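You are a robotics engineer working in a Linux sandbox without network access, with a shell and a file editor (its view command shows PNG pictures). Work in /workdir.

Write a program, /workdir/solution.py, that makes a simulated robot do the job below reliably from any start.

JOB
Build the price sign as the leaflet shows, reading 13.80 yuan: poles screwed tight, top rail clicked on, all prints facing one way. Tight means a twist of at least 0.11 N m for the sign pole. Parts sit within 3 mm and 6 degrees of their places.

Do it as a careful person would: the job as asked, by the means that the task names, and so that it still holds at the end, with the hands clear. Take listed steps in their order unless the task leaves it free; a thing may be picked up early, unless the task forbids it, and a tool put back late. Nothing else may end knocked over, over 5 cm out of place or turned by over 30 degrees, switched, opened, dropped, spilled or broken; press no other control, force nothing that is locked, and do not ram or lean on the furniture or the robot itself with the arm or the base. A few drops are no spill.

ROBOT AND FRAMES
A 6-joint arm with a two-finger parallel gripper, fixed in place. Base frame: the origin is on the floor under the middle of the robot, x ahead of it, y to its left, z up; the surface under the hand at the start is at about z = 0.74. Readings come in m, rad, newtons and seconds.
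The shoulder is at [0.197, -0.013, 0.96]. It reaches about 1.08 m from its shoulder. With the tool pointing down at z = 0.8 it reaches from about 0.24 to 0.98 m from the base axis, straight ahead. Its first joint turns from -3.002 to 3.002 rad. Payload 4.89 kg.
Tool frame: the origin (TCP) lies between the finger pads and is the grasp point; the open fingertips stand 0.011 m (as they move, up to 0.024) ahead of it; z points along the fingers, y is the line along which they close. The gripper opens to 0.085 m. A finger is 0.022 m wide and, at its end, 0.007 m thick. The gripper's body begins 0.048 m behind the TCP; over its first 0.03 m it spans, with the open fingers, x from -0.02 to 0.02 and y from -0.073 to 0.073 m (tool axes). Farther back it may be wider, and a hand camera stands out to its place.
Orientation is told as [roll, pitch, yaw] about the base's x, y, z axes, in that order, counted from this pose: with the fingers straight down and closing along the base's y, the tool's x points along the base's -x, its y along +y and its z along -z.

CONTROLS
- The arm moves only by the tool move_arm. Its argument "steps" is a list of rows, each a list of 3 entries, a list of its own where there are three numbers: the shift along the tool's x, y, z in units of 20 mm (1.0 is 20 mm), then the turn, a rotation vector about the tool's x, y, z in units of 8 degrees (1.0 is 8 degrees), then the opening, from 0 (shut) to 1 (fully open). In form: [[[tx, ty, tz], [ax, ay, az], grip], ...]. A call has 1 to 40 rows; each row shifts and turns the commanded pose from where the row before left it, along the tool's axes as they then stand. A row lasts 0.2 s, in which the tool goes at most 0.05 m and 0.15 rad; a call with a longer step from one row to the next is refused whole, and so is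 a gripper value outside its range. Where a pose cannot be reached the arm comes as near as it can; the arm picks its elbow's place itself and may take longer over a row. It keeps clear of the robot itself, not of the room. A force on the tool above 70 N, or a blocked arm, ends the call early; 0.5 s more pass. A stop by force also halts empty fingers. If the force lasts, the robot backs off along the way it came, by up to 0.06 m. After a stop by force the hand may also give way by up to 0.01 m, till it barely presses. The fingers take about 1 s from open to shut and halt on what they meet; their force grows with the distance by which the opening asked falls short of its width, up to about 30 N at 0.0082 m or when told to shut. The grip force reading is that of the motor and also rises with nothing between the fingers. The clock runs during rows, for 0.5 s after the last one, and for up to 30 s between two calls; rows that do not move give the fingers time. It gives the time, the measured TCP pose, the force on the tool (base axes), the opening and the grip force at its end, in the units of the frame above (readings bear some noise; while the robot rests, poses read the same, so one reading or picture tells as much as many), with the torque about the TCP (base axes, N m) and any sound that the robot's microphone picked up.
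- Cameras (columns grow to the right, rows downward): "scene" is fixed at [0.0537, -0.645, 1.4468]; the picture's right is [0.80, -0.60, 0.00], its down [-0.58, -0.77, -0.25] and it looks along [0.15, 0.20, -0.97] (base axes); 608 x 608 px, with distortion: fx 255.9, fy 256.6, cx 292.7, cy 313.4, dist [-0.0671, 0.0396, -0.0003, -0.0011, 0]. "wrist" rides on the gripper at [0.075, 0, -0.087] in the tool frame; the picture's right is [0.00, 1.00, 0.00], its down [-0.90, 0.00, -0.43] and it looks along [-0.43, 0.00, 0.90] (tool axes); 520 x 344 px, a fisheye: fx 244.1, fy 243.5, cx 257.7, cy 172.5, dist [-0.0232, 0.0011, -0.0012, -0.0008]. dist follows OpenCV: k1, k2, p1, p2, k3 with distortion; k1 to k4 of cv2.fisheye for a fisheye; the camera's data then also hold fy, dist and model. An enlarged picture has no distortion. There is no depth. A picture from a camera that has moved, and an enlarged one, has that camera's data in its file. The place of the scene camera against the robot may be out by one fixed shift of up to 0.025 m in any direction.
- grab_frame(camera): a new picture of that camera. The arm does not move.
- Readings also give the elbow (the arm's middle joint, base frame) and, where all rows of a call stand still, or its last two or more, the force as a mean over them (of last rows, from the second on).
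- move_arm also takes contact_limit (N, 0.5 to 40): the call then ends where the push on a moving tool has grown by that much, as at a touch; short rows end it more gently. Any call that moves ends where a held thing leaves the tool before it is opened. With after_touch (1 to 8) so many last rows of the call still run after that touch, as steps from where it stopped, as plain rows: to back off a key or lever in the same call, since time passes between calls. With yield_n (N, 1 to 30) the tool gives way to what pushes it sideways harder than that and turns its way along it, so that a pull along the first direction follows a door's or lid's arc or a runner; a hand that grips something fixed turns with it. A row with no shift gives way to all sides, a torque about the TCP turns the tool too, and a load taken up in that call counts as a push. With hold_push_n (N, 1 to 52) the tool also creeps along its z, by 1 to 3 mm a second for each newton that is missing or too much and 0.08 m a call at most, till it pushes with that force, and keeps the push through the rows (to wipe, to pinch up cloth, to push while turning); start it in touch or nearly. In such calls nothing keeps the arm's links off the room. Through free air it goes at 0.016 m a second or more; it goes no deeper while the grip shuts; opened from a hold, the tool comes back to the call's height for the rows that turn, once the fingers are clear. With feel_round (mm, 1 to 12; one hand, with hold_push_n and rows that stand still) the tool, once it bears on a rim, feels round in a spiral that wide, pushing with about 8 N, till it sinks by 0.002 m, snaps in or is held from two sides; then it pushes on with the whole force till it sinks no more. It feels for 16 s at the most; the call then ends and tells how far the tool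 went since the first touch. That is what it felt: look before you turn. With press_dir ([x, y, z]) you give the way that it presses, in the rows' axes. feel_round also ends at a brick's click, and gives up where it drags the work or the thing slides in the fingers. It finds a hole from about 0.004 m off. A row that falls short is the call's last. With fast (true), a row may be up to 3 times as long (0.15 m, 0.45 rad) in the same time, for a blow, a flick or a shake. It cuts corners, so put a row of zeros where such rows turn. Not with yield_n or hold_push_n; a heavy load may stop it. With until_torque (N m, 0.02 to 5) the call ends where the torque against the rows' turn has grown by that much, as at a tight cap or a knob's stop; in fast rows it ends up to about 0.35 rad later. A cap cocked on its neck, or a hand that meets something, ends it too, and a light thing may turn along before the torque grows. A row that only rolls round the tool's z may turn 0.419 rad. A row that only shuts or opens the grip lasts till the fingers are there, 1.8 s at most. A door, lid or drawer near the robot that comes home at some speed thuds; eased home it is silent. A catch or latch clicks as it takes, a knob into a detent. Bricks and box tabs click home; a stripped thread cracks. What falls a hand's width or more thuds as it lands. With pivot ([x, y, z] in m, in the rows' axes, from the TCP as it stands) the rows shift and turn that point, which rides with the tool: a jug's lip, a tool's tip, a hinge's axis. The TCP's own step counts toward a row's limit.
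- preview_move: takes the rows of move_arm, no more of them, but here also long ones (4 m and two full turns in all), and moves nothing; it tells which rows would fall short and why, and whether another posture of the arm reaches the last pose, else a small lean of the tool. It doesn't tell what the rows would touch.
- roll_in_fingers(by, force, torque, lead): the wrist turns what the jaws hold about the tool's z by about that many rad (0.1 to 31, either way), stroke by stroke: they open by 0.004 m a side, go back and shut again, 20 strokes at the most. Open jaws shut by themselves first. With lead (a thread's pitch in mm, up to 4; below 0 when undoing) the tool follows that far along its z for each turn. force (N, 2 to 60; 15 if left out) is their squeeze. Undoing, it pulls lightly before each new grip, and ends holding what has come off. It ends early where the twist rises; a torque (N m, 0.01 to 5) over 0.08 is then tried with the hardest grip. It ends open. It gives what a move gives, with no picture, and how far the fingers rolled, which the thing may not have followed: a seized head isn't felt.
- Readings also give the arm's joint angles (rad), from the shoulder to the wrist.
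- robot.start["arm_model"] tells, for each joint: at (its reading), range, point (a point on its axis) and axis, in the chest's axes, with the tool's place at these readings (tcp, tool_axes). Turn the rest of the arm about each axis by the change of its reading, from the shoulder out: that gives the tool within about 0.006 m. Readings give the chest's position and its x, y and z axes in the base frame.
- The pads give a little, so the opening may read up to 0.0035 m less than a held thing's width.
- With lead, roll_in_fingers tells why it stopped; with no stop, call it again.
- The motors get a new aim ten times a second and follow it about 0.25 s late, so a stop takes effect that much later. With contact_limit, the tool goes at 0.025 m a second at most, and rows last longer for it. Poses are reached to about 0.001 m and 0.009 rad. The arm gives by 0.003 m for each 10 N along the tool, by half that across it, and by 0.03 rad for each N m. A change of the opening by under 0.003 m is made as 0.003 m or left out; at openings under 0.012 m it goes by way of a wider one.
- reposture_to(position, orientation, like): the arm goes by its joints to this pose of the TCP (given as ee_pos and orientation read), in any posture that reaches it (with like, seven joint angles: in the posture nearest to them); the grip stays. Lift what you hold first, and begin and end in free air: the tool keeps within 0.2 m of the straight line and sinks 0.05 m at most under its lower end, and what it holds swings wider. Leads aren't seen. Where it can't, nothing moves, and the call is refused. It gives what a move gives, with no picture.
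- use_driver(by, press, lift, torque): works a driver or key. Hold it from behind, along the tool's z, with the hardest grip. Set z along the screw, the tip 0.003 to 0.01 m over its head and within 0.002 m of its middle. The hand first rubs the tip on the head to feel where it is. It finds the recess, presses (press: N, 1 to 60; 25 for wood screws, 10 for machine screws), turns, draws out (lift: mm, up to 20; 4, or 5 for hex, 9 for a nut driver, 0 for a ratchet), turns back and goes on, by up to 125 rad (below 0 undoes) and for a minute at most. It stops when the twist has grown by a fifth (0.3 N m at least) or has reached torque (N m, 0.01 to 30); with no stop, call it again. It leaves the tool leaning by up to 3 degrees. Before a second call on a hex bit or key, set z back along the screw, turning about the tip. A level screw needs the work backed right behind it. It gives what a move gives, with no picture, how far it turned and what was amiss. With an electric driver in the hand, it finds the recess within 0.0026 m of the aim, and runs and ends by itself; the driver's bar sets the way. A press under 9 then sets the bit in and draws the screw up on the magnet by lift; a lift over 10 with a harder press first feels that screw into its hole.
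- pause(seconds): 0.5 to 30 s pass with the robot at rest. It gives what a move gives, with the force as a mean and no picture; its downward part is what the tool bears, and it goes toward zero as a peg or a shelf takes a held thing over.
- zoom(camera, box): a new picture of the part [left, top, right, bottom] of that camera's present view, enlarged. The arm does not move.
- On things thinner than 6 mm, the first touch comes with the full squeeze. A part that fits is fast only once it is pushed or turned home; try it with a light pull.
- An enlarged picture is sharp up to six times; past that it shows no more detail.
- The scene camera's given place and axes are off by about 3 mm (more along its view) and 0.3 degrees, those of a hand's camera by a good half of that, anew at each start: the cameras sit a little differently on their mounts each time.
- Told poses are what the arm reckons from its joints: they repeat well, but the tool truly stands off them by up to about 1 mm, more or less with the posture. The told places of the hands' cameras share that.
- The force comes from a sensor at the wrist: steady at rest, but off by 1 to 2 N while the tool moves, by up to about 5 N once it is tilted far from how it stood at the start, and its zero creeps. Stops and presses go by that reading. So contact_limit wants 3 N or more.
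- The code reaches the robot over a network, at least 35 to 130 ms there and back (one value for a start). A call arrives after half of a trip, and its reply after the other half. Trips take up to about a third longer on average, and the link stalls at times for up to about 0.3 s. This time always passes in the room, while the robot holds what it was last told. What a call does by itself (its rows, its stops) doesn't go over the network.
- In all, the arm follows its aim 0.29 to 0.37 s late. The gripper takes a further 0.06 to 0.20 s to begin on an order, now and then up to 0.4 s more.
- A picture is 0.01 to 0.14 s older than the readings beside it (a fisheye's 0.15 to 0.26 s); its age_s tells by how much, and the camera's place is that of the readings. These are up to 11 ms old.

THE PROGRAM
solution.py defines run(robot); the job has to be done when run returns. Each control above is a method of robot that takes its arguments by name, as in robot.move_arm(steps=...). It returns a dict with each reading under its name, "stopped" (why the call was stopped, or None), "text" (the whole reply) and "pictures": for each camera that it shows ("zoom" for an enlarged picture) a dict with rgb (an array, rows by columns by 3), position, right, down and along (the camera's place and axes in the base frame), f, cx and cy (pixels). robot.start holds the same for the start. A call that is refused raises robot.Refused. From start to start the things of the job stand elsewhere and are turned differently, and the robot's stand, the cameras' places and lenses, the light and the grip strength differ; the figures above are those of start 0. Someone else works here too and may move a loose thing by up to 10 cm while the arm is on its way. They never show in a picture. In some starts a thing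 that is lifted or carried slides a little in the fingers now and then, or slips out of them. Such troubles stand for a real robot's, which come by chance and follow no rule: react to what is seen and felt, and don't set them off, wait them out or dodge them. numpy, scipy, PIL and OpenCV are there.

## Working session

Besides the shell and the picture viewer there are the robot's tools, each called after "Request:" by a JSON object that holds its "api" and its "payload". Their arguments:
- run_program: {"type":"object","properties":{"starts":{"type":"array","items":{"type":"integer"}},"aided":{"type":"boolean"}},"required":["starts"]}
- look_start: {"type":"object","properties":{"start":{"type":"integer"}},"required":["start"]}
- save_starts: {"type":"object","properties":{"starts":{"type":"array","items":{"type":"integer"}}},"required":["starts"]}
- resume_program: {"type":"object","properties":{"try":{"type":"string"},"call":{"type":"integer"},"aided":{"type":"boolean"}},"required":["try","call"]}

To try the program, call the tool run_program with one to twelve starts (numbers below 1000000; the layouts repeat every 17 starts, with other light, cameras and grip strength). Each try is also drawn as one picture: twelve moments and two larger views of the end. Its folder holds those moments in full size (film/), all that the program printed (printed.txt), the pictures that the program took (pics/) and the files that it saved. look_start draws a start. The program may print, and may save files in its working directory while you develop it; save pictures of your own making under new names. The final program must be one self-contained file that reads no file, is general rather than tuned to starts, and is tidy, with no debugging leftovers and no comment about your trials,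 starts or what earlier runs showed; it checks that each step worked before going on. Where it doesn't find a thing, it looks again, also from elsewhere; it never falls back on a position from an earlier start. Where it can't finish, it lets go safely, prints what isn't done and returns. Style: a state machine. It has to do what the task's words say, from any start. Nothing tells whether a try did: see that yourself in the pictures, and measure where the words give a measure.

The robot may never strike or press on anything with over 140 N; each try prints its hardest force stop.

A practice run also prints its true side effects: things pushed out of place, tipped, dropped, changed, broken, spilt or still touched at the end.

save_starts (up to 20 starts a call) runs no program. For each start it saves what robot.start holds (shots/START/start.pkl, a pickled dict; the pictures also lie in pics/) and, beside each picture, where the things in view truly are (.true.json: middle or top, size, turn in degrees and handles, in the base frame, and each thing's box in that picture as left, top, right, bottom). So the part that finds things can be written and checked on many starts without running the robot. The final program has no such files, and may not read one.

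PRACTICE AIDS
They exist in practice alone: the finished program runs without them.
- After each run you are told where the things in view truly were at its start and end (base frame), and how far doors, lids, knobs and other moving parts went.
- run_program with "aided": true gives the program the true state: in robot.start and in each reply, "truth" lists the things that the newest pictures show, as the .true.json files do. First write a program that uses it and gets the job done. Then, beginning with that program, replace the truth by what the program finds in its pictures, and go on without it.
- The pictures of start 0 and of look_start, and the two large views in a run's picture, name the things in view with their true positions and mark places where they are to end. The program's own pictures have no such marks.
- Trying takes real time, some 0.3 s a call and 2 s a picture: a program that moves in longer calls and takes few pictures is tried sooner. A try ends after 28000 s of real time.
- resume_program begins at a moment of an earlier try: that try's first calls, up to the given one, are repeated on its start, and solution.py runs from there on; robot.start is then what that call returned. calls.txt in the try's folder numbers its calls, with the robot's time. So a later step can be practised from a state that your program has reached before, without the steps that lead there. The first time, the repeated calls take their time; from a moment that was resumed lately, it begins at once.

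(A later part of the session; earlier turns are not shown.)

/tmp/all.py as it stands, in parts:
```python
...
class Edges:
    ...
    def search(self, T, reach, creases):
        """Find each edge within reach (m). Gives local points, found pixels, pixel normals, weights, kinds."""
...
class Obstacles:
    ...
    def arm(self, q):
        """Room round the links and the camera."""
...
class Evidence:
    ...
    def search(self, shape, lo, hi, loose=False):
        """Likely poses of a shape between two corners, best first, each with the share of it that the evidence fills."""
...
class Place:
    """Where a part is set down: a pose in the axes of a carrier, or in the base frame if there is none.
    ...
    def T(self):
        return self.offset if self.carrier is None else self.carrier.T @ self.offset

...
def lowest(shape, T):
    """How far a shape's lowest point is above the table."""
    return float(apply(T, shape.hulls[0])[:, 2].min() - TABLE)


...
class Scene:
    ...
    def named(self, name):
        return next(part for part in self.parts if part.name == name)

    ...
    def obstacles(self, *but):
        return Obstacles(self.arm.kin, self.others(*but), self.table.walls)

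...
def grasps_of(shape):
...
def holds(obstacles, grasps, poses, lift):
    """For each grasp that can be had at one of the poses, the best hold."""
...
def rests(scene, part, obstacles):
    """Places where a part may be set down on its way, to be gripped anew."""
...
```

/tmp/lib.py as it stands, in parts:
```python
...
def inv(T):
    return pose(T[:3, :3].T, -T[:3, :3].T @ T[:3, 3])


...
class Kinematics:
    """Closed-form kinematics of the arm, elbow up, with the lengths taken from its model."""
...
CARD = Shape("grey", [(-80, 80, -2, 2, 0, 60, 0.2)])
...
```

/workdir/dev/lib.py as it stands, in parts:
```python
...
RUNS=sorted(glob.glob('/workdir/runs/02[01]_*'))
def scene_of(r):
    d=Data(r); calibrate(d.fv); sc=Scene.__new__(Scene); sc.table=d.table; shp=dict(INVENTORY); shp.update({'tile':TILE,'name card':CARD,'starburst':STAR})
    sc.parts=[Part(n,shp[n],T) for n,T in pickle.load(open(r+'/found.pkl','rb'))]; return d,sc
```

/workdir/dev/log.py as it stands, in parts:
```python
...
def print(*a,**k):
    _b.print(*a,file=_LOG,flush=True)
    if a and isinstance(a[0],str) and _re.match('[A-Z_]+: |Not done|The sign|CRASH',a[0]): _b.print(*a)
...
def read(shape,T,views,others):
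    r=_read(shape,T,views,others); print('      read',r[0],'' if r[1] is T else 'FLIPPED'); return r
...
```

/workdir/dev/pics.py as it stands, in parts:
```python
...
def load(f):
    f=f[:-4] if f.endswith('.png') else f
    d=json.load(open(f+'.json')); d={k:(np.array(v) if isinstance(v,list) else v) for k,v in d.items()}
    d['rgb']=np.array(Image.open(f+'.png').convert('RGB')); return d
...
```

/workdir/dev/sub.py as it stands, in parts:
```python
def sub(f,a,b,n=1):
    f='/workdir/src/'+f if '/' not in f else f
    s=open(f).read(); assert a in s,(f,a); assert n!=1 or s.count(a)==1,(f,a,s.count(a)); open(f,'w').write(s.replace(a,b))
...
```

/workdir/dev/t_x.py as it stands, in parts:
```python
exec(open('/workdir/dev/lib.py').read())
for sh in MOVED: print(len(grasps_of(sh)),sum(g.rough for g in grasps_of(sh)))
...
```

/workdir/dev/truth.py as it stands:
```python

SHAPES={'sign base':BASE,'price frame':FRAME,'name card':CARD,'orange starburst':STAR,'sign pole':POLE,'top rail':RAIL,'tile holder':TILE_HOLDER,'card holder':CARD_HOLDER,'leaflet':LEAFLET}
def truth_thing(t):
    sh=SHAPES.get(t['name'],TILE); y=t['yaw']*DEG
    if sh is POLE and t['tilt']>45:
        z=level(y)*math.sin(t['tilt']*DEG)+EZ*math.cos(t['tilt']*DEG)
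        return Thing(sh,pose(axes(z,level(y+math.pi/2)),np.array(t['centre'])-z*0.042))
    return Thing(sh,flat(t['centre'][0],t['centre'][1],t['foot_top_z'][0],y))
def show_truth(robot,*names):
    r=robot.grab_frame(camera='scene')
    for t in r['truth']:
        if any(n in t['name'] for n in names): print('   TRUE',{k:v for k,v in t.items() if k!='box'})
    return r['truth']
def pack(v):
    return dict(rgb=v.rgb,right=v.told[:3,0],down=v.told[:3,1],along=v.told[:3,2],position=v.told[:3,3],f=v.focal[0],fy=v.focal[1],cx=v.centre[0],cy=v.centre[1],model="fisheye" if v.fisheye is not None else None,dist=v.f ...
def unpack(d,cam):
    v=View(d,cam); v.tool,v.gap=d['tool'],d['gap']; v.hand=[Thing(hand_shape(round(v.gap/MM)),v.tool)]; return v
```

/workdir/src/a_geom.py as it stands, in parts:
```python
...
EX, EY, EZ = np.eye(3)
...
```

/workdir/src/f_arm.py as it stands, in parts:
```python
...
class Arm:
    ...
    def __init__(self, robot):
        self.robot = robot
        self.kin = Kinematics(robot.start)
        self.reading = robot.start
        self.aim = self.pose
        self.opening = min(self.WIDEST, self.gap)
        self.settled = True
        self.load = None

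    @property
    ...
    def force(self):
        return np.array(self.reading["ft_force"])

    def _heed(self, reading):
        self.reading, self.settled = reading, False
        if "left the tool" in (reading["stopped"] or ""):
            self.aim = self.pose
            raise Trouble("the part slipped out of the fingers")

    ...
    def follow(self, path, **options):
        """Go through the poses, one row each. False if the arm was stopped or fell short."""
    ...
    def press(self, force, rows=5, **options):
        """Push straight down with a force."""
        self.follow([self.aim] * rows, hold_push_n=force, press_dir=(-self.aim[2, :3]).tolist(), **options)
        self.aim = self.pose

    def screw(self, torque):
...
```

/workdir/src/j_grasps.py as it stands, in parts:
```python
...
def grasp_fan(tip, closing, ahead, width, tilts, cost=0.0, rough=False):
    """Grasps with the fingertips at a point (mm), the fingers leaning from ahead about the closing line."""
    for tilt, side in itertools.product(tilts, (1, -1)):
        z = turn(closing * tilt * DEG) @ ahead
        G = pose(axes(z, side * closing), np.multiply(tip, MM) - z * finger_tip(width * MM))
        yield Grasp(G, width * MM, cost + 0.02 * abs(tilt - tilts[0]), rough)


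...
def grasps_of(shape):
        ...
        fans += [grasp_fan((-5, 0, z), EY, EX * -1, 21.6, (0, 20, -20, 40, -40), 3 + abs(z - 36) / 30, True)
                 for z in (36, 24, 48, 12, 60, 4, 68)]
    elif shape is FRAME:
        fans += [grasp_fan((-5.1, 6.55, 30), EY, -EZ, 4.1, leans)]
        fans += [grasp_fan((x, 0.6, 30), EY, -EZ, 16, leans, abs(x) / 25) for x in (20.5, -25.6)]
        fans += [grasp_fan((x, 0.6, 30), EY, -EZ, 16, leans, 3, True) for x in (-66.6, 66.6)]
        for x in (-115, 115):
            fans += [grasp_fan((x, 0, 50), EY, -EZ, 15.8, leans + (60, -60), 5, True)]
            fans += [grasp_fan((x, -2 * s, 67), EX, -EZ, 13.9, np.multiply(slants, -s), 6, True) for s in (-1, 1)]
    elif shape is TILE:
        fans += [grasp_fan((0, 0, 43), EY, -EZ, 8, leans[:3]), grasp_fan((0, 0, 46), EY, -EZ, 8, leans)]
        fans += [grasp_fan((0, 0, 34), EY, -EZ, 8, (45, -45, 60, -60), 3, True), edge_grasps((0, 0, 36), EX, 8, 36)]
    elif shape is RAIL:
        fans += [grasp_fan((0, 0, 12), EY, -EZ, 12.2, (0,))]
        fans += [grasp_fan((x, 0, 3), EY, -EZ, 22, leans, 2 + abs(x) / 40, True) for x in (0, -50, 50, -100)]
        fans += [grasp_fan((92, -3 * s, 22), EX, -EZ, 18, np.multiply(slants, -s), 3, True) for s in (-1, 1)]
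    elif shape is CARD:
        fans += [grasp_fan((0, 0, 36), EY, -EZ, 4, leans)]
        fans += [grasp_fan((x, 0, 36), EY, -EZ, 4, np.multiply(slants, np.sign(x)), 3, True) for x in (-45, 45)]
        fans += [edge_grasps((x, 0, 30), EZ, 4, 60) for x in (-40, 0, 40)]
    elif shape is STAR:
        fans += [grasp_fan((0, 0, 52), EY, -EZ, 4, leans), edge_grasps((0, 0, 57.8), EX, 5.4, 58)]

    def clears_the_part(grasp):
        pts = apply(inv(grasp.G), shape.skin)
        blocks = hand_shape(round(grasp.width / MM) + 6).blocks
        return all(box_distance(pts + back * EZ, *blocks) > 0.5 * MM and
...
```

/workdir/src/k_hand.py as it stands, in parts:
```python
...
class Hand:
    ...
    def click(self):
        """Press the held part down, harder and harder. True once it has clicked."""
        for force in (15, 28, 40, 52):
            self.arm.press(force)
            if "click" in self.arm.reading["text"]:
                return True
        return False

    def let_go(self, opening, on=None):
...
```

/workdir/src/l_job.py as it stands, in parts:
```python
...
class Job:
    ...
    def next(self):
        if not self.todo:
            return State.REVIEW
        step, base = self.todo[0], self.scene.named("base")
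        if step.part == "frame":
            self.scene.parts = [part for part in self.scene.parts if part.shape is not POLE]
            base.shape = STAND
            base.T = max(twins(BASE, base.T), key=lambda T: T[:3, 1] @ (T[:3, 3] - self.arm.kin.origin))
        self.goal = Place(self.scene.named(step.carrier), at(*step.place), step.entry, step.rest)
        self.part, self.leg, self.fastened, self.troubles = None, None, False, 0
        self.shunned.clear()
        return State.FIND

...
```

```bash
cd /workdir; dev/lg 030_start0 230 | head -330 | tail -n +1 | cut -c1-230 | head -260
```

```text
== survey call 0 t 0 real 0
     discover leaflet(478,-821) tile holder(571,-450) card holder(60,-745) frame(-51,-690) top rail(124,-802) base(224,-524) pole(294,-704) pole(116,-878)
     cal 1.00 [-0.8 -0.1  0.8  0.1 -0.8  0.2]
      fit 1 calibrate TILE_HOLDER BAD 0.50 276 [-1.  -1.  -1.3] [ 0.1 -0.  -0.2]
      fit 2 calibrate CARD_HOLDER OK 0.89 433 [-1.9 -0.1 -1.2] [-0.   0.  -0.3]
      fit 3 calibrate FRAME OK 0.70 398 [-1.2  0.8  0.1] [ 0.9  0.  -0.4]
      fit 4 calibrate RAIL OK 0.96 474 [ 0.9 -0.8  0.1] [-5.8  0.1 -0.1]
      fit 5 calibrate BASE OK 1.00 225 [-0.2 -1.1 -0.7] [ 0.1  0.1 -0. ]
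      fit 6 calibrate POLE OK 0.78 201 [-0.3 -0.4  0.8] [ 2.1  0.  -0.1]
      fit 7 calibrate POLE OK 0.71 276 [ 0.7 -0.7  1.1] [ 0.3 -1.7  0.2]
      fit 8 settle BASE OK 0.99 236 [-1.2 -0.1 -2.5] [-0.3 -0.1  0. ]
== next call 61 t 109 real 113
== find call 61 t 109 real 113
      fit 9 settle POLE OK 0.75 160 [-1.  -0.9  0.9] [1.2 2.3 0.1]
== plan call 69 t 120 real 123
     plan pole rough=False w=22 open=[40, 40] goal=True carrier=base z=[-0.9  0.  -0.5] p=[18.   0.  54.1]
== take call 69 t 120 real 132
      fit 10 approach POLE OK 0.94 95 [ 0.4 -0.5 -0.3] [-0.1  0.3  0. ]
  [76] mv{6, contact_limit: 7} t: 135.9; [0.2964, -0.6907, 0.77]; F[0.5, 1.7, 1.9]; gap 0.0393
== place call 78 t 140 real 147
      fit 11 inspect POLE OK 0.97 59 [0.1 0.3 0.2] [0.4 0.3 0. ]
      fit 12 line_up BASE OK 1.00 63 [0.4 0.5 0.1] [-0.1 -0.1  0. ]
  [85] mv{10, contact_limit: 4} t: 152.6; [0.2976, -0.5184, 0.8121]; F[-3.8, -1.9, -0.6]; gap 0.0216; stopped in row 7: the force on the tool changed by as much as was asked;cp now lies on the rows line, as far along as the tool g
     height 6.6 off [-0.2  0.5]
     height 6.6 off [-0.2  0.5]
== screw call 87 t 156 real 164
     error pole 0.0 6.6 0.0°
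      fit 13 approach POLE OK 0.89 84 [ 1.3 -0.4  0. ] [-0.   0.5 -0. ]
  [94] mv{7, contact_limit: 7} t: 165.2; [0.2919, -0.5005, 0.8201]; F[-0.1, -0.4, 0.6]; gap 0.0395
  [95] roll_in_fingers {by: 25, force: 15, torque: 0.2, lead: 1.25} t: 230.3; [0.2919, -0.5007, 0.8156]; F[-0.6, -0.6, 0.3]; gap 0.0328; fingers rolled: 18.5; strokes: 7
  [96] roll_in_fingers {by: 25, force: 15, torque: 0.2, lead: 1.25} t: 276.5; [0.292, -0.5006, 0.8153]; F[0.0, -0.7, 0.7]; gap 0.0328; fingers rolled: 6.702; strokes: 5; stopped: the twist at the wrist rose to the torque asked for
== check call 98 t 280 real 283
      fit 14 settle BASE OK 1.00 309 [-0.5 -0.8 -0.6] [ 0.1  0.1 -0. ]
      fit 15 settle POLE OK 0.91 142 [-1.7  0.7  2.1] [ 0.5  1.1 -0.7]
     error pole 1.0 2.1 1.2°
Done: screw on the first pole.
== next call 106 t 290 real 293
== find call 106 t 290 real 293
      fit 16 settle POLE OK 0.89 190 [-0.1  1.3 -0.4] [ 4.8  1.  -4. ]
== plan call 114 t 302 real 304
     plan pole rough=False w=22 open=[40, 40] goal=True carrier=base z=[-0.9  0.  -0.3] p=[19.8  0.  50.3]
== take call 114 t 302 real 315
      fit 17 approach POLE OK 0.84 87 [-0.  -0.1 -0.7] [-0.3 -0.1 -0. ]
  [121] mv{7, contact_limit: 7} t: 320.2; [0.1205, -0.8716, 0.7704]; F[0.2, 0.1, 1.6]; gap 0.0395
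== place call 123 t 324 real 332
      fit 18 inspect POLE OK 0.93 64 [0.8 0.  0.6] [0.1 0.6 0. ]
      fit 19 line_up BASE OK 1.00 59 [0.4 0.9 0.2] [-0.2 -0.2  0.1]
  [130] mv{10, contact_limit: 4} t: 337.6; [0.1498, -0.562, 0.807]; F[-2.4, -2.9, 0.4]; gap 0.0221; stopped in row 8: the force on the tool changed by as much as was asked;cp now lies on the rows line, as far along as the tool got
     height 6.1 off [ 0.6 -0.5]
     height 6.1 off [ 0.6 -0.5]
== screw call 132 t 341 real 353
     error pole 0.0 6.0 0.0°
      fit 20 approach POLE OK 0.90 86 [-0.2 -0.1  0.3] [ 0.3 -0.2  0. ]
  [139] mv{7, contact_limit: 7} t: 351.0; [0.1587, -0.5449, 0.82]; F[-0.7, -0.8, 1.2]; gap 0.04
  [140] roll_in_fingers {by: 25, force: 15, torque: 0.2, lead: 1.25} t: 416.2; [0.1585, -0.5449, 0.8169]; F[0.2, -0.5, 0.3]; gap 0.0328; fingers rolled: 18.326; strokes: 7
  [141] roll_in_fingers {by: 25, force: 15, torque: 0.2, lead: 1.25} t: 462.4; [0.1585, -0.5448, 0.8164]; F[0.2, -0.5, 0.5]; gap 0.0328; fingers rolled: 6.685; strokes: 5; stopped: the twist at the wrist rose to the torque asked f
== check call 143 t 466 real 475
      fit 21 settle BASE OK 0.98 217 [-0.3 -0.4 -0. ] [0.1 0.1 0.2]
      fit 22 settle POLE OK 0.91 176 [ 0.2 -0.2 -0.1] [-0.3 -0.1  2.3]
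     error pole 0.1 0.1 0.3°
Done: screw on the second pole.
== next call 151 t 475 real 483
== find call 151 t 475 real 483
      fit 23 settle FRAME OK 0.99 567 [ 0.3 -0.8 -0.1] [-0.7 -0.2  0.1]
== plan call 159 t 486 real 493
     plan frame rough=False w=4 open=[22, 22] goal=True carrier=base z=[ 0.  0. -1.] p=[-5.1  6.6 54.4]
== take call 159 t 486 real 496
      fit 24 approach FRAME OK 1.00 182 [-0.5 -0.  -0.2] [-0.1 -0.1  0. ]
  [166] mv{7, contact_limit: 7} t: 498.6; [-0.0583, -0.6896, 0.7939]; F[0.3, -1.3, 0.9]; gap 0.0216
== place call 168 t 502 real 511
      fit 25 inspect FRAME OK 0.79 64 [ 0.   0.1 -0.2] [-0.  -0.3 -0. ]
      fit 26 line_up STAND OK 0.89 152 [ 0.1 -0.4 -0.1] [-0.  -0.1  0. ]
  [175] mv{11, contact_limit: 4} t: 519.0; [0.2329, -0.528, 0.8881]; F[-0.8, 0.3, -1.3]; gap 0.0039; stopped in row 6: the force on the tool changed by as much as was asked;cp now lies on the rows line, as far along as the tool go
     height 12.6 off [-0.5  1.1]
  [176] mv{5, hold_push_n: 8, feel_round: 3} t: 526.1; [0.2314, -0.5278, 0.876]; F[1.4, -0.7, 0.5]; gap 0.0039; the tool went since the first touch: [-0.0012, 0.0002, 0.0]; stopped in row 5: it sank and bears again, or is held fro
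     height 0.5 off [0.8 0.5]
== check call 178 t 530 real 556
      fit 27 settle STAND OK 0.99 209 [0.2 0.  0.5] [ 0.1  0.1 -0. ]
      fit 28 settle FRAME OK 0.84 390 [-0.2 -0.5 -0.1] [ 0.2 -0.1  0.2]
     error frame 0.5 0.4 0.5°
Done: set the frame on the poles.
== next call 186 t 539 real 565
== find call 186 t 539 real 565
      fit 29 settle TILE_HOLDER OK 0.79 352 [-1.2 -1.3 -0.9] [ 0.1  0.  -0. ]
      fit 30 settle TILE OK 0.94 158 [0.1 0.3 0.9] [ 0.1 -0.2 -1.1]
      read Y 
      read 3 
      read 7 
      read 0 
      read 8 
      read 1 
      read 5 
      fit 31 settle TILE_HOLDER OK 0.80 364 [-0.   0.2 -0.1] [ 0.1 -0.  -0.1]
      fit 32 settle TILE OK 0.87 125 [0.1 0.8 0.2] [0.9 0.  0.5]
      read Y 
== plan call 202 t 560 real 585
     plan tile rough=False w=8 open=[26, 26] goal=True carrier=frame z=[ 0.  0. -1.] p=[ 0.   0.  70.5]
== take call 202 t 560 real 586
      fit 33 approach TILE OK 0.88 78 [ 0.2 -0.7  0.3] [-1.1 -0.   0.6]
  [209] mv{6, contact_limit: 7} t: 573.4; [0.4857, -0.4784, 0.8227]; F[-0.2, -0.8, 0.5]; gap 0.026
== place call 211 t 577 real 600
      fit 34 inspect TILE OK 1.00 74 [-1.  -0.2  0.7] [-0.2 -0.2  0. ]
      fit 35 line_up FRAME OK 0.73 87 [0.2 0.2 0.3] [-0.2 -0.  -0. ]
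  [218] mv{24, contact_limit: 4} t: 591.4; [0.3059, -0.4957, 0.9089]; F[-0.5, -1.4, 1.9]; gap 0.0081; stopped in row 24: the force on the tool changed by as much as was asked;cp now lies on the rows line, as far along as the tool 
     height 1.4 off [-0.2  0.1]
     height 1.4 off [-0.2  0.1]
== check call 220 t 595 real 621
      fit 36 settle FRAME OK 0.99 460 [-0.3  0.  -0.5] [ 0.1  0.1 -0.1]
      fit 37 settle TILE OK 0.92 110 [-0.6 -0.6 -0.5] [-0.2  1.   0.8]
      read Y 
     error tile 0.5 0.9 1.3°
Done: put in the yuan tile.
== next call 228 t 604 real 631
== find call 228 t 604 real 631
      fit 38 settle TILE_HOLDER OK 0.78 351 [ 0.5  0.1 -0.2] [0.4 0.  0. ]
      fit 39 settle TILE OK 0.93 129 [-1.4  2.7  1.2] [2.4 1.7 1.2]
      read 1 
== plan call 236 t 617 real 644
     plan tile rough=False w=8 open=[26, 26] goal=True carrier=frame z=[ 0.  0. -1.] p=[ 0.   0.  70.5]
== take call 236 t 617 real 646
      fit 40 approach TILE OK 0.75 52 [ 0.2 -2.6  0.2] [-2.9 -0.5 -1.2]
  [243] mv{6, contact_limit: 7} t: 628.3; [0.5991, -0.4773, 0.8227]; F[-0.1, -0.8, 0.0]; gap 0.026
== place call 245 t 632 real 662
      fit 41 inspect TILE OK 1.00 74 [1.  0.2 0.7] [ 0.3 -1.9  0. ]
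      fit 42 line_up FRAME OK 0.76 103 [0.5 0.  0.1] [-0.1 -0.1  0.1]
  [252] mv{24, contact_limit: 4} t: 648.0; [0.2674, -0.5093, 0.909]; F[1.2, -0.7, 0.8]; gap 0.0081; stopped in row 24: the force on the tool changed by as much as was asked;cp now lies on the rows line, as far along as the tool go
     height 1.9 off [-0.4  0.5]
     height 1.9 off [-0.4  0.5]
== check call 254 t 651 real 693
      fit 43 settle FRAME OK 0.97 429 [-0.4 -0.2 -0.3] [ 0.1  0.1 -0.1]
      fit 44 settle TILE OK 0.92 110 [ 0.8 -0.6 -1. ] [-0.1 -0.7 -0.7]
      read 1 
     error tile 0.7 0.9 1.0°
Done: put in the 1 tile.
== next call 262 t 661 real 704
== find call 262 t 661 real 704
      fit 45 settle TILE_HOLDER OK 0.71 291 [-0.3  0.4 -0. ] [-0.2 -0.1 -0. ]
      fit 46 settle TILE OK 0.92 123 [-0.9  0.7  1.1] [ 0.8  0.6 -0.1]
      read 3 
== plan call 270 t 673 real 717
     plan tile rough=False w=8 open=[26, 26] goal=True carrier=frame z=[ 0.  0. -1.] p=[ 0.   0.  70.5]
== take call 270 t 673 real 718
      fit 47 approach TILE OK 0.89 74 [-0.2 -1.2  0.2] [-1.   0.2  0.3]
  [277] mv{6, contact_limit: 7} t: 684.5; [0.5995, -0.363, 0.822]; F[-0.2, -0.9, 0.7]; gap 0.026
== place call 279 t 688 real 735
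      fit 48 inspect TILE OK 0.99 73 [1.2 0.1 1.4] [-0.1 -1.2 -0.1]
      fit 49 line_up FRAME OK 0.84 97 [0.5 0.1 0.1] [-0.1 -0.   0.1]
  [286] mv{24, contact_limit: 4} t: 703.4; [0.2292, -0.521, 0.9081]; F[0.4, -0.6, 0.7]; gap 0.0088; stopped in row 24: the force on the tool changed by as much as was asked;cp now lies on the rows line, as far along as the tool go
     height 1.9 off [-0.5 -0.2]
     height 1.9 off [-0.5 -0.2]
== check call 288 t 707 real 765
      fit 50 settle FRAME OK 0.96 397 [-0.5 -0.2  0.2] [0.1 0.1 0. ]
      fit 51 settle TILE OK 0.96 118 [ 0.4 -0.8 -0.7] [-0.3 -0.1  0.2]
      read 3 
     error tile 0.7 1.2 0.3°
Done: put in the 3 tile.
== next call 296 t 717 real 775
== find call 296 t 717 real 775
     guesses tile holder [ 570 -449  754] [ 571 -449  754]
      fit 52 settle TILE_HOLDER OK 0.69 295 [-0.  -0.3  0.3] [-0.1  0.  -0. ]
      fit 53 settle TILE OK 0.92 154 [-0.5  1.8  0.9] [1.8 0.8 0.9]
      read 8 
== plan call 304 t 728 real 789
     plan tile rough=False w=8 open=[26, 26] goal=True carrier=frame z=[ 0.  0. -1.] p=[ 0.   0.  70.5]
== take call 304 t 728 real 790
      fit 54 approach TILE OK 0.76 101 [ 0.2 -1.3  0.2] [-1.2 -0.4 -0.8]
  [311] mv{6, contact_limit: 7} t: 742.6; [0.6364, -0.4387, 0.8228]; F[-0.2, -0.4, 0.4]; gap 0.0255
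== place call 313 t 746 real 806
      fit 55 inspect TILE OK 1.00 74 [ 0.4 -0.4 -0.3] [-0.3 -0.7  0.1]
      fit 56 line_up FRAME OK 0.88 107 [ 0.1  0.1 -0.1] [-0.2 -0.   0.1]
  [320] mv{24, contact_limit: 4} t: 761.1; [0.1806, -0.5382, 0.9139]; F[0.2, -0.9, 1.2]; gap 0.0081; stopped in row 23: the force on the tool changed by as much as was asked;cp now lies on the rows line, as far along as the tool g
     height 5.8 off [-0.3  0.4]
     height 5.8 off [-0.3  0.4]
== check call 322 t 764 real 839
      fit 57 settle FRAME OK 0.96 366 [-0.3  0.5 -0.6] [ 0.1  0.1 -0. ]
      fit 58 settle TILE OK 1.00 136 [-0.1  0.2 -5. ] [-0.4 -0.   0. ]
      read 8 
     error tile 0.4 0.9 0.4°
Done: put in the 8 tile.
== next call 330 t 774 real 851
== find call 330 t 774 real 851
      fit 59 settle TILE_HOLDER OK 0.78 424 [ 0.1 -0.3 -0. ] [-0.1  0.   0.1]
      fit 60 settle TILE OK 0.97 111 [-0.2  0.5  1.5] [0.6 0.3 0.3]
      read 0 
== plan call 338 t 788 real 865
     plan tile rough=False w=8 open=[26, 26] goal=True carrier=frame z=[ 0.  0. -1.] p=[ 0.   0.  70.5]
== take call 338 t 788 real 867
      fit 61 approach TILE OK 0.88 77 [-0.2 -0.2  0.2] [-0.7 -0.1 -0.4]
  [345] mv{6, contact_limit: 7} t: 799.1; [0.5235, -0.4399, 0.8235]; F[-0.3, -0.6, 1.1]; gap 0.026
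== place call 347 t 803 real 884
      fit 62 inspect TILE OK 1.00 72 [ 1.5  0.3 -1.1] [ 0.4 -1.   0.1]
      fit 63 line_up FRAME OK 0.72 63 [ 0.5 -0.2  0.2] [-0.1 -0.2 -0.1]
  [354] mv{24, contact_limit: 4} t: 817.9; [0.1421, -0.5503, 0.91]; F[0.1, -0.6, 1.2]; gap 0.0081; stopped in row 24: the force on the tool changed by as much as was asked;cp now lies on the rows line, as far along as the tool got
     height 1.5 off [-0.1 -0.2]
     height 1.5 off [-0.1 -0.2]
== check call 356 t 821 real 914
      fit 64 settle FRAME OK 0.96 332 [-0.4 -0.1 -0.1] [ 0.   0.1 -0. ]
      fit 65 settle TILE OK 0.92 121 [-0.1 -0.7 -0. ] [-0.4 -0.1 -0.2]
      read 0 
     error tile 0.6 1.5 0.4°
Done: put in the 0 tile.
== next call 364 t 831 real 925
== find call 364 t 831 real 925
      fit 66 settle RAIL OK 0.85 413 [ 0.8 -0.7 -0.2] [-4.4  0.8  0.1]
== plan call 372 t 843 real 938
     plan top rail rough=False w=12 open=[17, 30] goal=True carrier=frame z=[ 0.  0. -1.] p=[ 0.   0.  36.5]
== take call 372 t 843 real 940
      fit 67 approach RAIL OK 1.00 160 [ 0.2  0.1 -0. ] [-0.5 -0.2  0. ]
  [379] mv{6, contact_limit: 7} t: 853.3; [0.1241, -0.8028, 0.7762]; F[-0.1, -0.4, 1.1]; gap 0.0169
== place call 381 t 857 real 955
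      fit 68 inspect RAIL OK 1.00 70 [-0.1 -0.  -1.3] [0.2 1.1 0. ]
      fit 69 line_up FRAME OK 0.88 102 [-0.1 -0.3  0. ] [-0.  -0.1 -0.1]
  [388] mv{8, contact_limit: 4} t: 868.7; [0.2254, -0.5228, 0.9355]; F[-0.2, -0.9, 0.7]; gap 0.0127; stopped in row 8: the force on the tool changed by as much as was asked;cp now lies on the rows line, as far along as the tool go
     height 0.8 off [-0.4  0.4]
     height 0.8 off [-0.4  0.4]
== click call 388 t 869 real 975
  [389] mv{5, hold_push_n: 15} t: 870.5; [0.2253, -0.5232, 0.9348]; F[0.6, 0.1, 14.0]; gap 0.0127
  [390] mv{5, hold_push_n: 28} t: 872.3; [0.2253, -0.5234, 0.9337]; F[0.7, 3.3, 26.1]; gap 0.0127; heard: snap
  [391] mv{5, hold_push_n: 40} t: 874.1; [0.2254, -0.5237, 0.9336]; F[1.0, 5.4, 38.8]; gap 0.0127
  [392] mv{5, hold_push_n: 52} t: 875.9; [0.2254, -0.5235, 0.9333]; F[-1.0, 6.5, 50.0]; gap 0.0127
CLICK: the arm was stopped on its way
== recover call 394 t 880 real 997
      fit 70 settle STAND OK 0.99 174 [-0.1  0.7 -0.5] [-0.1  0.  -0. ]
      fit 71 settle FRAME OK 0.97 268 [ 0.3 -0.6  1.2] [ 0.4  0.1 -0.1]
== find call 402 t 893 real 1011
      fit 72 settle FRAME OK 0.79 187 [-0.4 -0.1 -0.6] [-0.2  0.2 -0.1]
      fit 73 settle RAIL OK 0.93 210 [-0.9 -0.9  1.6] [-1.1  0.1  0. ]
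     error top rail 0.8 0.2 0.7°
     error top rail 0.8 0.2 0.7°
== click call 410 t 906 real 1025
      fit 74 approach RAIL OK 0.97 167 [0.8 0.1 0. ] [0.9 0.  0.1]
  [417] mv{6, contact_limit: 7} t: 918.7; [0.2242, -0.5238, 0.9341]; F[-0.2, -0.9, 0.8]; gap 0.0296
  [419] mv{5, hold_push_n: 15} t: 922.3; [0.2243, -0.524, 0.9341]; F[0.4, 2.2, 14.8]; gap 0.0127
  [420] mv{5, hold_push_n: 28} t: 924.1; [0.2243, -0.5241, 0.9341]; F[0.1, 5.2, 28.5]; gap 0.0127
  [421] mv{5, hold_push_n: 40} t: 925.9; [0.2246, -0.5248, 0.9342]; F[0.5, 6.4, 39.8]; gap 0.0127
  [422] mv{5, hold_push_n: 52} t: 927.7; [0.2247, -0.5246, 0.9333]; F[-0.1, 9.2, 51.2]; gap 0.0127
CLICK: the arm was stopped on its way
== recover call 424 t 932 real 1064
      fit 75 settle STAND OK 0.98 146 [-0.3 -0.   0.2] [ 0.  -0.2 -0.1]
      fit 76 settle FRAME OK 0.80 214 [0.7 0.1 0.9] [-0.  -0.4  0.2]
== find call 432 t 941 real 1076
      fit 77 settle FRAME OK 0.85 276 [-0.2  0.5 -0.5] [ 0.4  0.7 -0.2]
      fit 78 settle RAIL OK 0.95 234 [-0.4 -1.4 -0.3] [-0.5  0.1 -0.1]
     error top rail 1.0 0.5 0.2°
     error top rail 1.0 0.5 0.2°
== click call 440 t 954 real 1088
      fit 79 approach RAIL OK 0.99 171 [ 0.5 -0.3  0.1] [ 0.1  0.  -0.1]
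  [447] mv{6, contact_limit: 7} t: 967.5; [0.2246, -0.523, 0.9338]; F[-0.1, -0.8, 0.9]; gap 0.0299
  [449] mv{5, hold_push_n: 15} t: 971.1; [0.2247, -0.5234, 0.9335]; F[0.3, 0.9, 15.0]; gap 0.0127
  [450] mv{5, hold_push_n: 28} t: 972.9; [0.2247, -0.5238, 0.9337]; F[0.6, 3.4, 26.6]; gap 0.0127
  [451] mv{5, hold_push_n: 40} t: 974.7; [0.2246, -0.5237, 0.9336]; F[2.5, 5.6, 39.3]; gap 0.0127
  [452] mv{5, hold_push_n: 52} t: 976.5; [0.2246, -0.5236, 0.9333]; F[2.6, 8.3, 53.9]; gap 0.0127
CLICK: the arm was stopped on its way
== recover call 454 t 980 real 1122
      fit 80 settle STAND OK 0.99 176 [-0.  -0.2 -0.2] [-0.1  0.1  0.1]
      fit 81 settle FRAME OK 0.83 261 [ 0.1 -0.4  0.2] [-0.2 -0.4 -0.1]
== find call 462 t 991 real 1133
      fit 82 settle FRAME OK 0.80 190 [-0.3  0.3  0.1] [-0.1  0.2 -0.1]
      fit 83 settle RAIL OK 0.93 212 [-0.2 -1.3  0.4] [-0.7 -0.1 -0.1]
     error top rail 0.5 0.3 0.6°
```

```bash
cd /workdir; grep -E "^  \[(38[7-9]|39[0-6])\]" runs/030_start0/log.txt | cut -c1-520; grep -E "^  \[(42[2-5])\]" runs/030_start0/log.txt | cut -c1-520; tail -5 runs/030_start0/log.txt | cut -c1-300; sed -n 385,396p runs/030_start0/calls.txt | cut -c1-300
```

```text
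  [387] move_arm {'steps': 3} t: 866.3; ee_pos: [0.2258, -0.5227, 0.9471]; ft_force: [0.3, -0.2, 0.0]; finger_gap: 0.0127
  [388] move_arm {'steps': 8, 'contact_limit': 4} t: 868.7; ee_pos: [0.2254, -0.5228, 0.9355]; ft_force: [-0.2, -0.9, 0.7]; finger_gap: 0.0127; stopped in row 8: the force on the tool changed by as much as was asked;cp now lies on the row's line, as far along as the tool got
  [389] move_arm {'steps': 5, 'hold_push_n': 15} t: 870.5; ee_pos: [0.2253, -0.5232, 0.9348]; ft_force: [0.6, 0.1, 14.0]; finger_gap: 0.0127
  [390] move_arm {'steps': 5, 'hold_push_n': 28} t: 872.3; ee_pos: [0.2253, -0.5234, 0.9337]; ft_force: [0.7, 3.3, 26.1]; finger_gap: 0.0127; heard: snap
  [391] move_arm {'steps': 5, 'hold_push_n': 40} t: 874.1; ee_pos: [0.2254, -0.5237, 0.9336]; ft_force: [1.0, 5.4, 38.8]; finger_gap: 0.0127
  [392] move_arm {'steps': 5, 'hold_push_n': 52} t: 875.9; ee_pos: [0.2254, -0.5235, 0.9333]; ft_force: [-1.0, 6.5, 50.0]; finger_gap: 0.0127
  [393] move_arm {'steps': 2} t: 878.1; ee_pos: [0.2256, -0.5239, 0.9334]; ft_force: [0.0, -0.6, 0.1]; finger_gap: 0.0237
  [394] move_arm {'steps': 5} t: 879.9; ee_pos: [0.2257, -0.5227, 0.9556]; ft_force: [-0.1, -0.4, 0.3]; finger_gap: 0.0239
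  [396] move_arm {'steps': 16} t: 884.1; ee_pos: [0.2011, -0.4501, 1.0344]; ft_force: [0.6, 0.2, 0.5]; finger_gap: 0.0239
  [422] move_arm {'steps': 5, 'hold_push_n': 52} t: 927.7; ee_pos: [0.2247, -0.5246, 0.9333]; ft_force: [-0.1, 9.2, 51.2]; finger_gap: 0.0127
  [423] move_arm {'steps': 2} t: 929.9; ee_pos: [0.2247, -0.5246, 0.9333]; ft_force: [-0.3, -1.0, 1.2]; finger_gap: 0.0239
  [424] move_arm {'steps': 5} t: 931.7; ee_pos: [0.2242, -0.5235, 0.9553]; ft_force: [-0.6, -0.7, 0.0]; finger_gap: 0.0239
== give_up call 634 t 1281 real 1453
Not done: click on the top rail; put in the name card; put in the starburst.
== park call 634 t 1281 real 1453
  [636] move_arm {'steps': 12} t: 1284.5; ee_pos: [0.429, -0.2947, 1.0874]; ft_force: [-1.8, -0.5, 1.2]; finger_gap: 0.0239
  [637] move_arm {'steps': 2} t: 1286.5; ee_pos: [0.429, -0.2947, 1.0874]; ft_force: [-2.0, -0.6, 1.9]; finger_gap: 0.0853
385 864.4 s pause
386 864.5 s zoom
387 866.3 s move_arm
388 868.7 s move_arm
389 870.5 s move_arm
390 872.3 s move_arm
391 874.1 s move_arm
392 875.9 s move_arm
393 878.1 s move_arm
394 879.9 s move_arm
395 880.1 s preview_move
396 884.1 s move_arm
```

View /workdir/runs/030_start0/film.png

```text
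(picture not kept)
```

```bash
cd /workdir; cat > /tmp/p.py <<'EOF'
import sys; sys.path.insert(0,'/workdir/dev')
from sub import *
sub('src/f_arm.py','''        """Push straight down with a force."""
        self.follow([self.aim] * rows, hold_push_n=force, press_dir=(-self.aim[2, :3]).tolist(), **options)
        self.aim = self.pose
''','''        """Push straight down with a force, and ease off again."""
        down = (-self.aim[2, :3]).tolist()
        self.follow([self.aim] * rows, hold_push_n=force, press_dir=down, **options)
        self.follow([self.aim] * rows, hold_push_n=2, press_dir=down)
        self.aim = self.pose
''')
sub('src/f_arm.py','''        self.reading, self.settled = reading, False
''','''        self.reading, self.settled = reading, False
        self.clicked |= re.search("heard:.*(snap|click)", reading["text"]) is not None
''')
sub('src/f_arm.py','''        self.settled = True
        self.load = None
''','''        self.settled, self.clicked = True, False
        self.load = None
''')
sub('src/k_hand.py','''        for force in (15, 28, 40, 52):
            self.arm.press(force)
            if "click" in self.arm.reading["text"]:
                return True
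        return False
''','''        for force in (20, 35, 52):
            if not self.arm.clicked:
                self.arm.press(force)
        return self.arm.clicked
''')
sub('src/l_job.py','''        self.part, self.leg, self.fastened, self.troubles = None, None, False, 0
''','''        self.part, self.leg, self.troubles = None, None, 0
        self.fastened = self.arm.clicked = False
''')
sub('src/j_grasps.py','''            fans += [grasp_fan((x, -2 * s, 67), EX, -EZ, 13.9, np.multiply(slants, -s), 6, True) for s in (-1, 1)]
''','''            fans += [grasp_fan((x, -2 * s, 67), EX, -EZ, 13.9, np.multiply(slants, -s), 6, True) for s in (-1, 1)]
        fans += [grasp_fan((20.5, 7 * s, 27.8), EZ, s * EY, 55.6, leans[:5], 4, True) for s in (-1, 1)]
''')
sub('src/j_grasps.py','''        fans += [grasp_fan((92, -3 * s, 22), EX, -EZ, 18, np.multiply(slants, -s), 3, True) for s in (-1, 1)]
''','''        fans += [grasp_fan((92, -3 * s, 22), EX, -EZ, 18, np.multiply(slants, -s), 3, True) for s in (-1, 1)]
        fans += [grasp_fan((x, 6 * s, 11.9), EZ, s * EY, 23.8, leans[:5], 2 + abs(x) / 40, True)
                 for x in (0, -50, 45, -90) for s in (-1, 1)]
''')
EOF
python3 /tmp/p.py; cat dev/sub.py; python3 dev/t_x.py
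```

```text
def sub(f,a,b,n=1):
    f='/workdir/src/'+f if '/' not in f else f
    s=open(f).read(); assert a in s,(f,a); assert n!=1 or s.count(a)==1,(f,a,s.count(a)); open(f,'w').write(s.replace(a,b))
def cut(f,a,b,new):
    f='/workdir/src/'+f if '/' not in f else f
    s=open(f).read(); i=s.index(a); j=len(s) if b is None else s.index(b,i); open(f,'w').write(s[:i]+new+s[j:])
112 70
129 108
48 28
155 153
94 80
34 20
tile 0 ['3:table/0', '31:goal/0'] 5.1s
tile 60 ['7:table/0', '31:goal/0'] 6.1s
tile 120 ['10:table/0', '31:goal/0'] 6.0s
tile 180 ['3:table/90', '5:table/0', '26:goal/0'] 9.3s
tile 240 ['6:table/90', '5:table/0', '26:goal/0'] 7.8s
tile 300 ['10:table/0', '31:goal/0'] 3.9s
name card 0 ['FAIL 30'] 3.3s
name card 60 ['FAIL 20'] 3.2s
name card 120 ['FAIL 17'] 2.7s
name card 180 ['FAIL 30'] 3.3s
name card 240 ['FAIL 20'] 3.2s
name card 300 ['FAIL 17'] 2.6s
starburst 0 ['6:card holder/0', '20:goal/0'] 2.9s
starburst 60 ['14:card holder/0', '20:goal/0'] 3.0s
starburst 120 ['16:card holder/0', '20:goal/0'] 2.9s
starburst 180 ['6:table/90', '10:card holder/0', '20:goal/0'] 6.3s
starburst 240 ['12:table/90', '10:card holder/0', '20:goal/0'] 5.2s
starburst 300 ['20:card holder/0', '20:goal/0'] 2.9s
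top rail 0 ['42:table/0', '29:goal/0'] 6.6s
top rail 60 ['41:table/0', '41:goal/0'] 5.6s
top rail 120 ['32:table/90', '47:table/0', '29:goal/0'] 13.7s
top rail 180 ['40:table/90', '47:table/0', '29:goal/0'] 10.9s
top rail 240 ['34:table/0', '41:goal/0'] 5.0s
top rail 300 ['35:table/0', '27:goal/0'] 6.6s
frame 0 ['19:table/0', '97:goal/0'] 6.2s
frame 60 ['22:table/0', '77:goal/0'] 3.8s
frame 120 ['16:table/0', '101:goal/0'] 3.7s
frame 180 ['FAIL 10'] 3.9s
frame 240 ['16:table/0', '77:goal/0'] 3.6s
frame 300 ['22:table/0', '77:goal/0'] 4.0s
```

```bash
cd /workdir; cat > dev/t_y.py <<'EOF'
exec(open('/workdir/dev/lib.py').read())
d,sc=scene_of(RUNS[0]); kin=Kinematics(pickle.load(open('/workdir/shots/18/start.pkl','rb')))
class A: pass
sc.arm=A(); sc.arm.kin=kin
part=sc.named('name card'); h=sc.named('card holder'); part.home=Place(h,inv(h.T)@part.T,12,6)
ob=sc.obstacles(part); gs=grasps_of(CARD)
for pl in rests(sc,part,ob)[:3]:
    hs=holds(ob,gs,[pl.T],pl.entry+0.03); print(np.round(pl.T[:3,:3],1).tolist(), lowest(CARD,pl.T),len(hs))
    for g in hs: print('   ',g.rough,g.width,g.G[:3,2],g.G[:3,3]*1000)
print([ (g.G[:3,2].round(2).tolist(),(g.G[:3,3]*1000).round().tolist()) for g in gs if g.width>0.05][:12])
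EOF
python3 dev/t_y.py | cut -c1-400 | awk 'NR<70 || /^\[\[/ || /^\[\(/'
```

```text
[[1.0, 0.0, 0.0], [-0.0, 1.0, 0.0], [0.0, 0.0, 1.0]] 0.01200000000000001 17
    False 0.004 [ 0.  0. -1.] [ 0.    0.   60.39]
    False 0.004 [ 0.  0. -1.] [ 0.    0.   60.39]
    False 0.004 [ 0.26  0.   -0.97] [-6.31  0.   59.56]
    False 0.004 [ 0.26  0.   -0.97] [-6.31  0.   59.56]
    False 0.004 [ 0.5   0.   -0.87] [-12.2    0.    57.13]
    False 0.004 [ 0.5   0.   -0.87] [-12.2    0.    57.13]
    False 0.004 [ 0.71  0.   -0.71] [-17.25   0.    53.25]
    False 0.004 [ 0.71  0.   -0.71] [-17.25   0.    53.25]
    True 0.004 [ 0.71  0.   -0.71] [-62.25   0.    53.25]
    True 0.004 [ 0.71  0.   -0.71] [-62.25   0.    53.25]
    True 0.004 [ 0.57  0.   -0.82] [-58.99   0.    55.98]
    True 0.004 [ 0.57  0.   -0.82] [-58.99   0.    55.98]
    True 0.004 [ 0.82  0.   -0.57] [-64.98   0.    49.99]
    True 0.004 [ 0.82  0.   -0.57] [-64.98   0.    49.99]
    True 0.004 [ 0.42  0.   -0.91] [-55.31   0.    58.11]
    True 0.004 [ 0.42  0.   -0.91] [-55.31   0.    58.11]
    True 0.004 [ 0.91  0.   -0.42] [-67.11   0.    46.31]
[[0.0, 0.0, 1.0], [-0.0, 1.0, -0.0], [-1.0, 0.0, 0.0]] 0.01200000000000001 11
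    True 0.06 [0.5  0.87 0.  ] [-41.9 -19.3  30. ]
    True 0.06 [0.5  0.87 0.  ] [-41.9 -19.3  30. ]
    True 0.06 [0.67 0.74 0.  ] [-44.94 -18.58  30.  ]
    True 0.06 [0.67 0.74 0.  ] [-44.94 -18.58  30.  ]
    True 0.06 [0.5  0.87 0.  ] [ -1.9 -19.3  30. ]
    True 0.06 [0.5  0.87 0.  ] [ -1.9 -19.3  30. ]
    True 0.06 [0.67 0.74 0.  ] [ -4.94 -18.58  30.  ]
    True 0.06 [0.67 0.74 0.  ] [ -4.94 -18.58  30.  ]
    True 0.06 [0.5  0.87 0.  ] [ 38.1 -19.3  30. ]
    True 0.06 [0.67 0.74 0.  ] [ 35.06 -18.58  30.  ]
    True 0.06 [0.67 0.74 0.  ] [ 35.06 -18.58  30.  ]
[[0.0, 0.0, -1.0], [-0.0, 1.0, 0.0], [1.0, 0.0, 0.0]] 0.01200000000000001 25
    False 0.004 [-0.5   0.   -0.87] [12.2   0.   57.13]
    False 0.004 [-0.5   0.   -0.87] [12.2   0.   57.13]
    False 0.004 [-0.71  0.   -0.71] [17.25  0.   53.25]
    False 0.004 [-0.71  0.   -0.71] [17.25  0.   53.25]
    True 0.004 [-0.71  0.   -0.71] [62.25  0.   53.25]
    True 0.004 [-0.71  0.   -0.71] [62.25  0.   53.25]
    True 0.004 [-0.57  0.   -0.82] [58.99  0.   55.98]
    True 0.004 [-0.57  0.   -0.82] [58.99  0.   55.98]
    True 0.004 [-0.82  0.   -0.57] [64.98  0.   49.99]
    True 0.004 [-0.82  0.   -0.57] [64.98  0.   49.99]
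    True 0.004 [-0.42  0.   -0.91] [55.31  0.   58.11]
    True 0.004 [-0.42  0.   -0.91] [55.31  0.   58.11]
    True 0.004 [-0.91  0.   -0.42] [67.11  0.   46.31]
    True 0.004 [-0.91  0.   -0.42] [67.11  0.   46.31]
    True 0.06 [-0.5   0.87  0.  ] [-38.1 -19.3  30. ]
    True 0.06 [-0.67  0.74  0.  ] [-35.06 -18.58  30.  ]
    True 0.06 [-0.67  0.74  0.  ] [-35.06 -18.58  30.  ]
    True 0.06 [-0.5   0.87  0.  ] [  1.9 -19.3  30. ]
    True 0.06 [-0.5   0.87  0.  ] [  1.9 -19.3  30. ]
    True 0.06 [-0.67  0.74  0.  ] [  4.94 -18.58  30.  ]
    True 0.06 [-0.67  0.74  0.  ] [  4.94 -18.58  30.  ]
    True 0.06 [-0.5   0.87  0.  ] [ 41.9 -19.3  30. ]
    True 0.06 [-0.5   0.87  0.  ] [ 41.9 -19.3  30. ]
    True 0.06 [-0.67  0.74  0.  ] [ 44.94 -18.58  30.  ]
    True 0.06 [-0.67  0.74  0.  ] [ 44.94 -18.58  30.  ]
[([0.5, -0.87, 0.0], [-42.0, 19.0, 30.0]), ([0.5, -0.87, 0.0], [-42.0, 19.0, 30.0]), ([-0.5, -0.87, 0.0], [-38.0, 19.0, 30.0]), ([-0.5, -0.87, 0.0], [-38.0, 19.0, 30.0]), ([0.67, -0.74, 0.0], [-45.0, 19.0, 30.0]), ([0.67, -0.74, 0.0], [-45.0, 19.0, 30.0]), ([-0.67, -0.74, 0.0], [-35.0, 19.0, 30.0]), ([-0.67, -0.74, 0.0], [-35.0, 19.0, 30.0]), ([0.0, -1.0, 0.0], [-40.0, 18.0, 30.0]), ([0.0, -1.0, 0
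```

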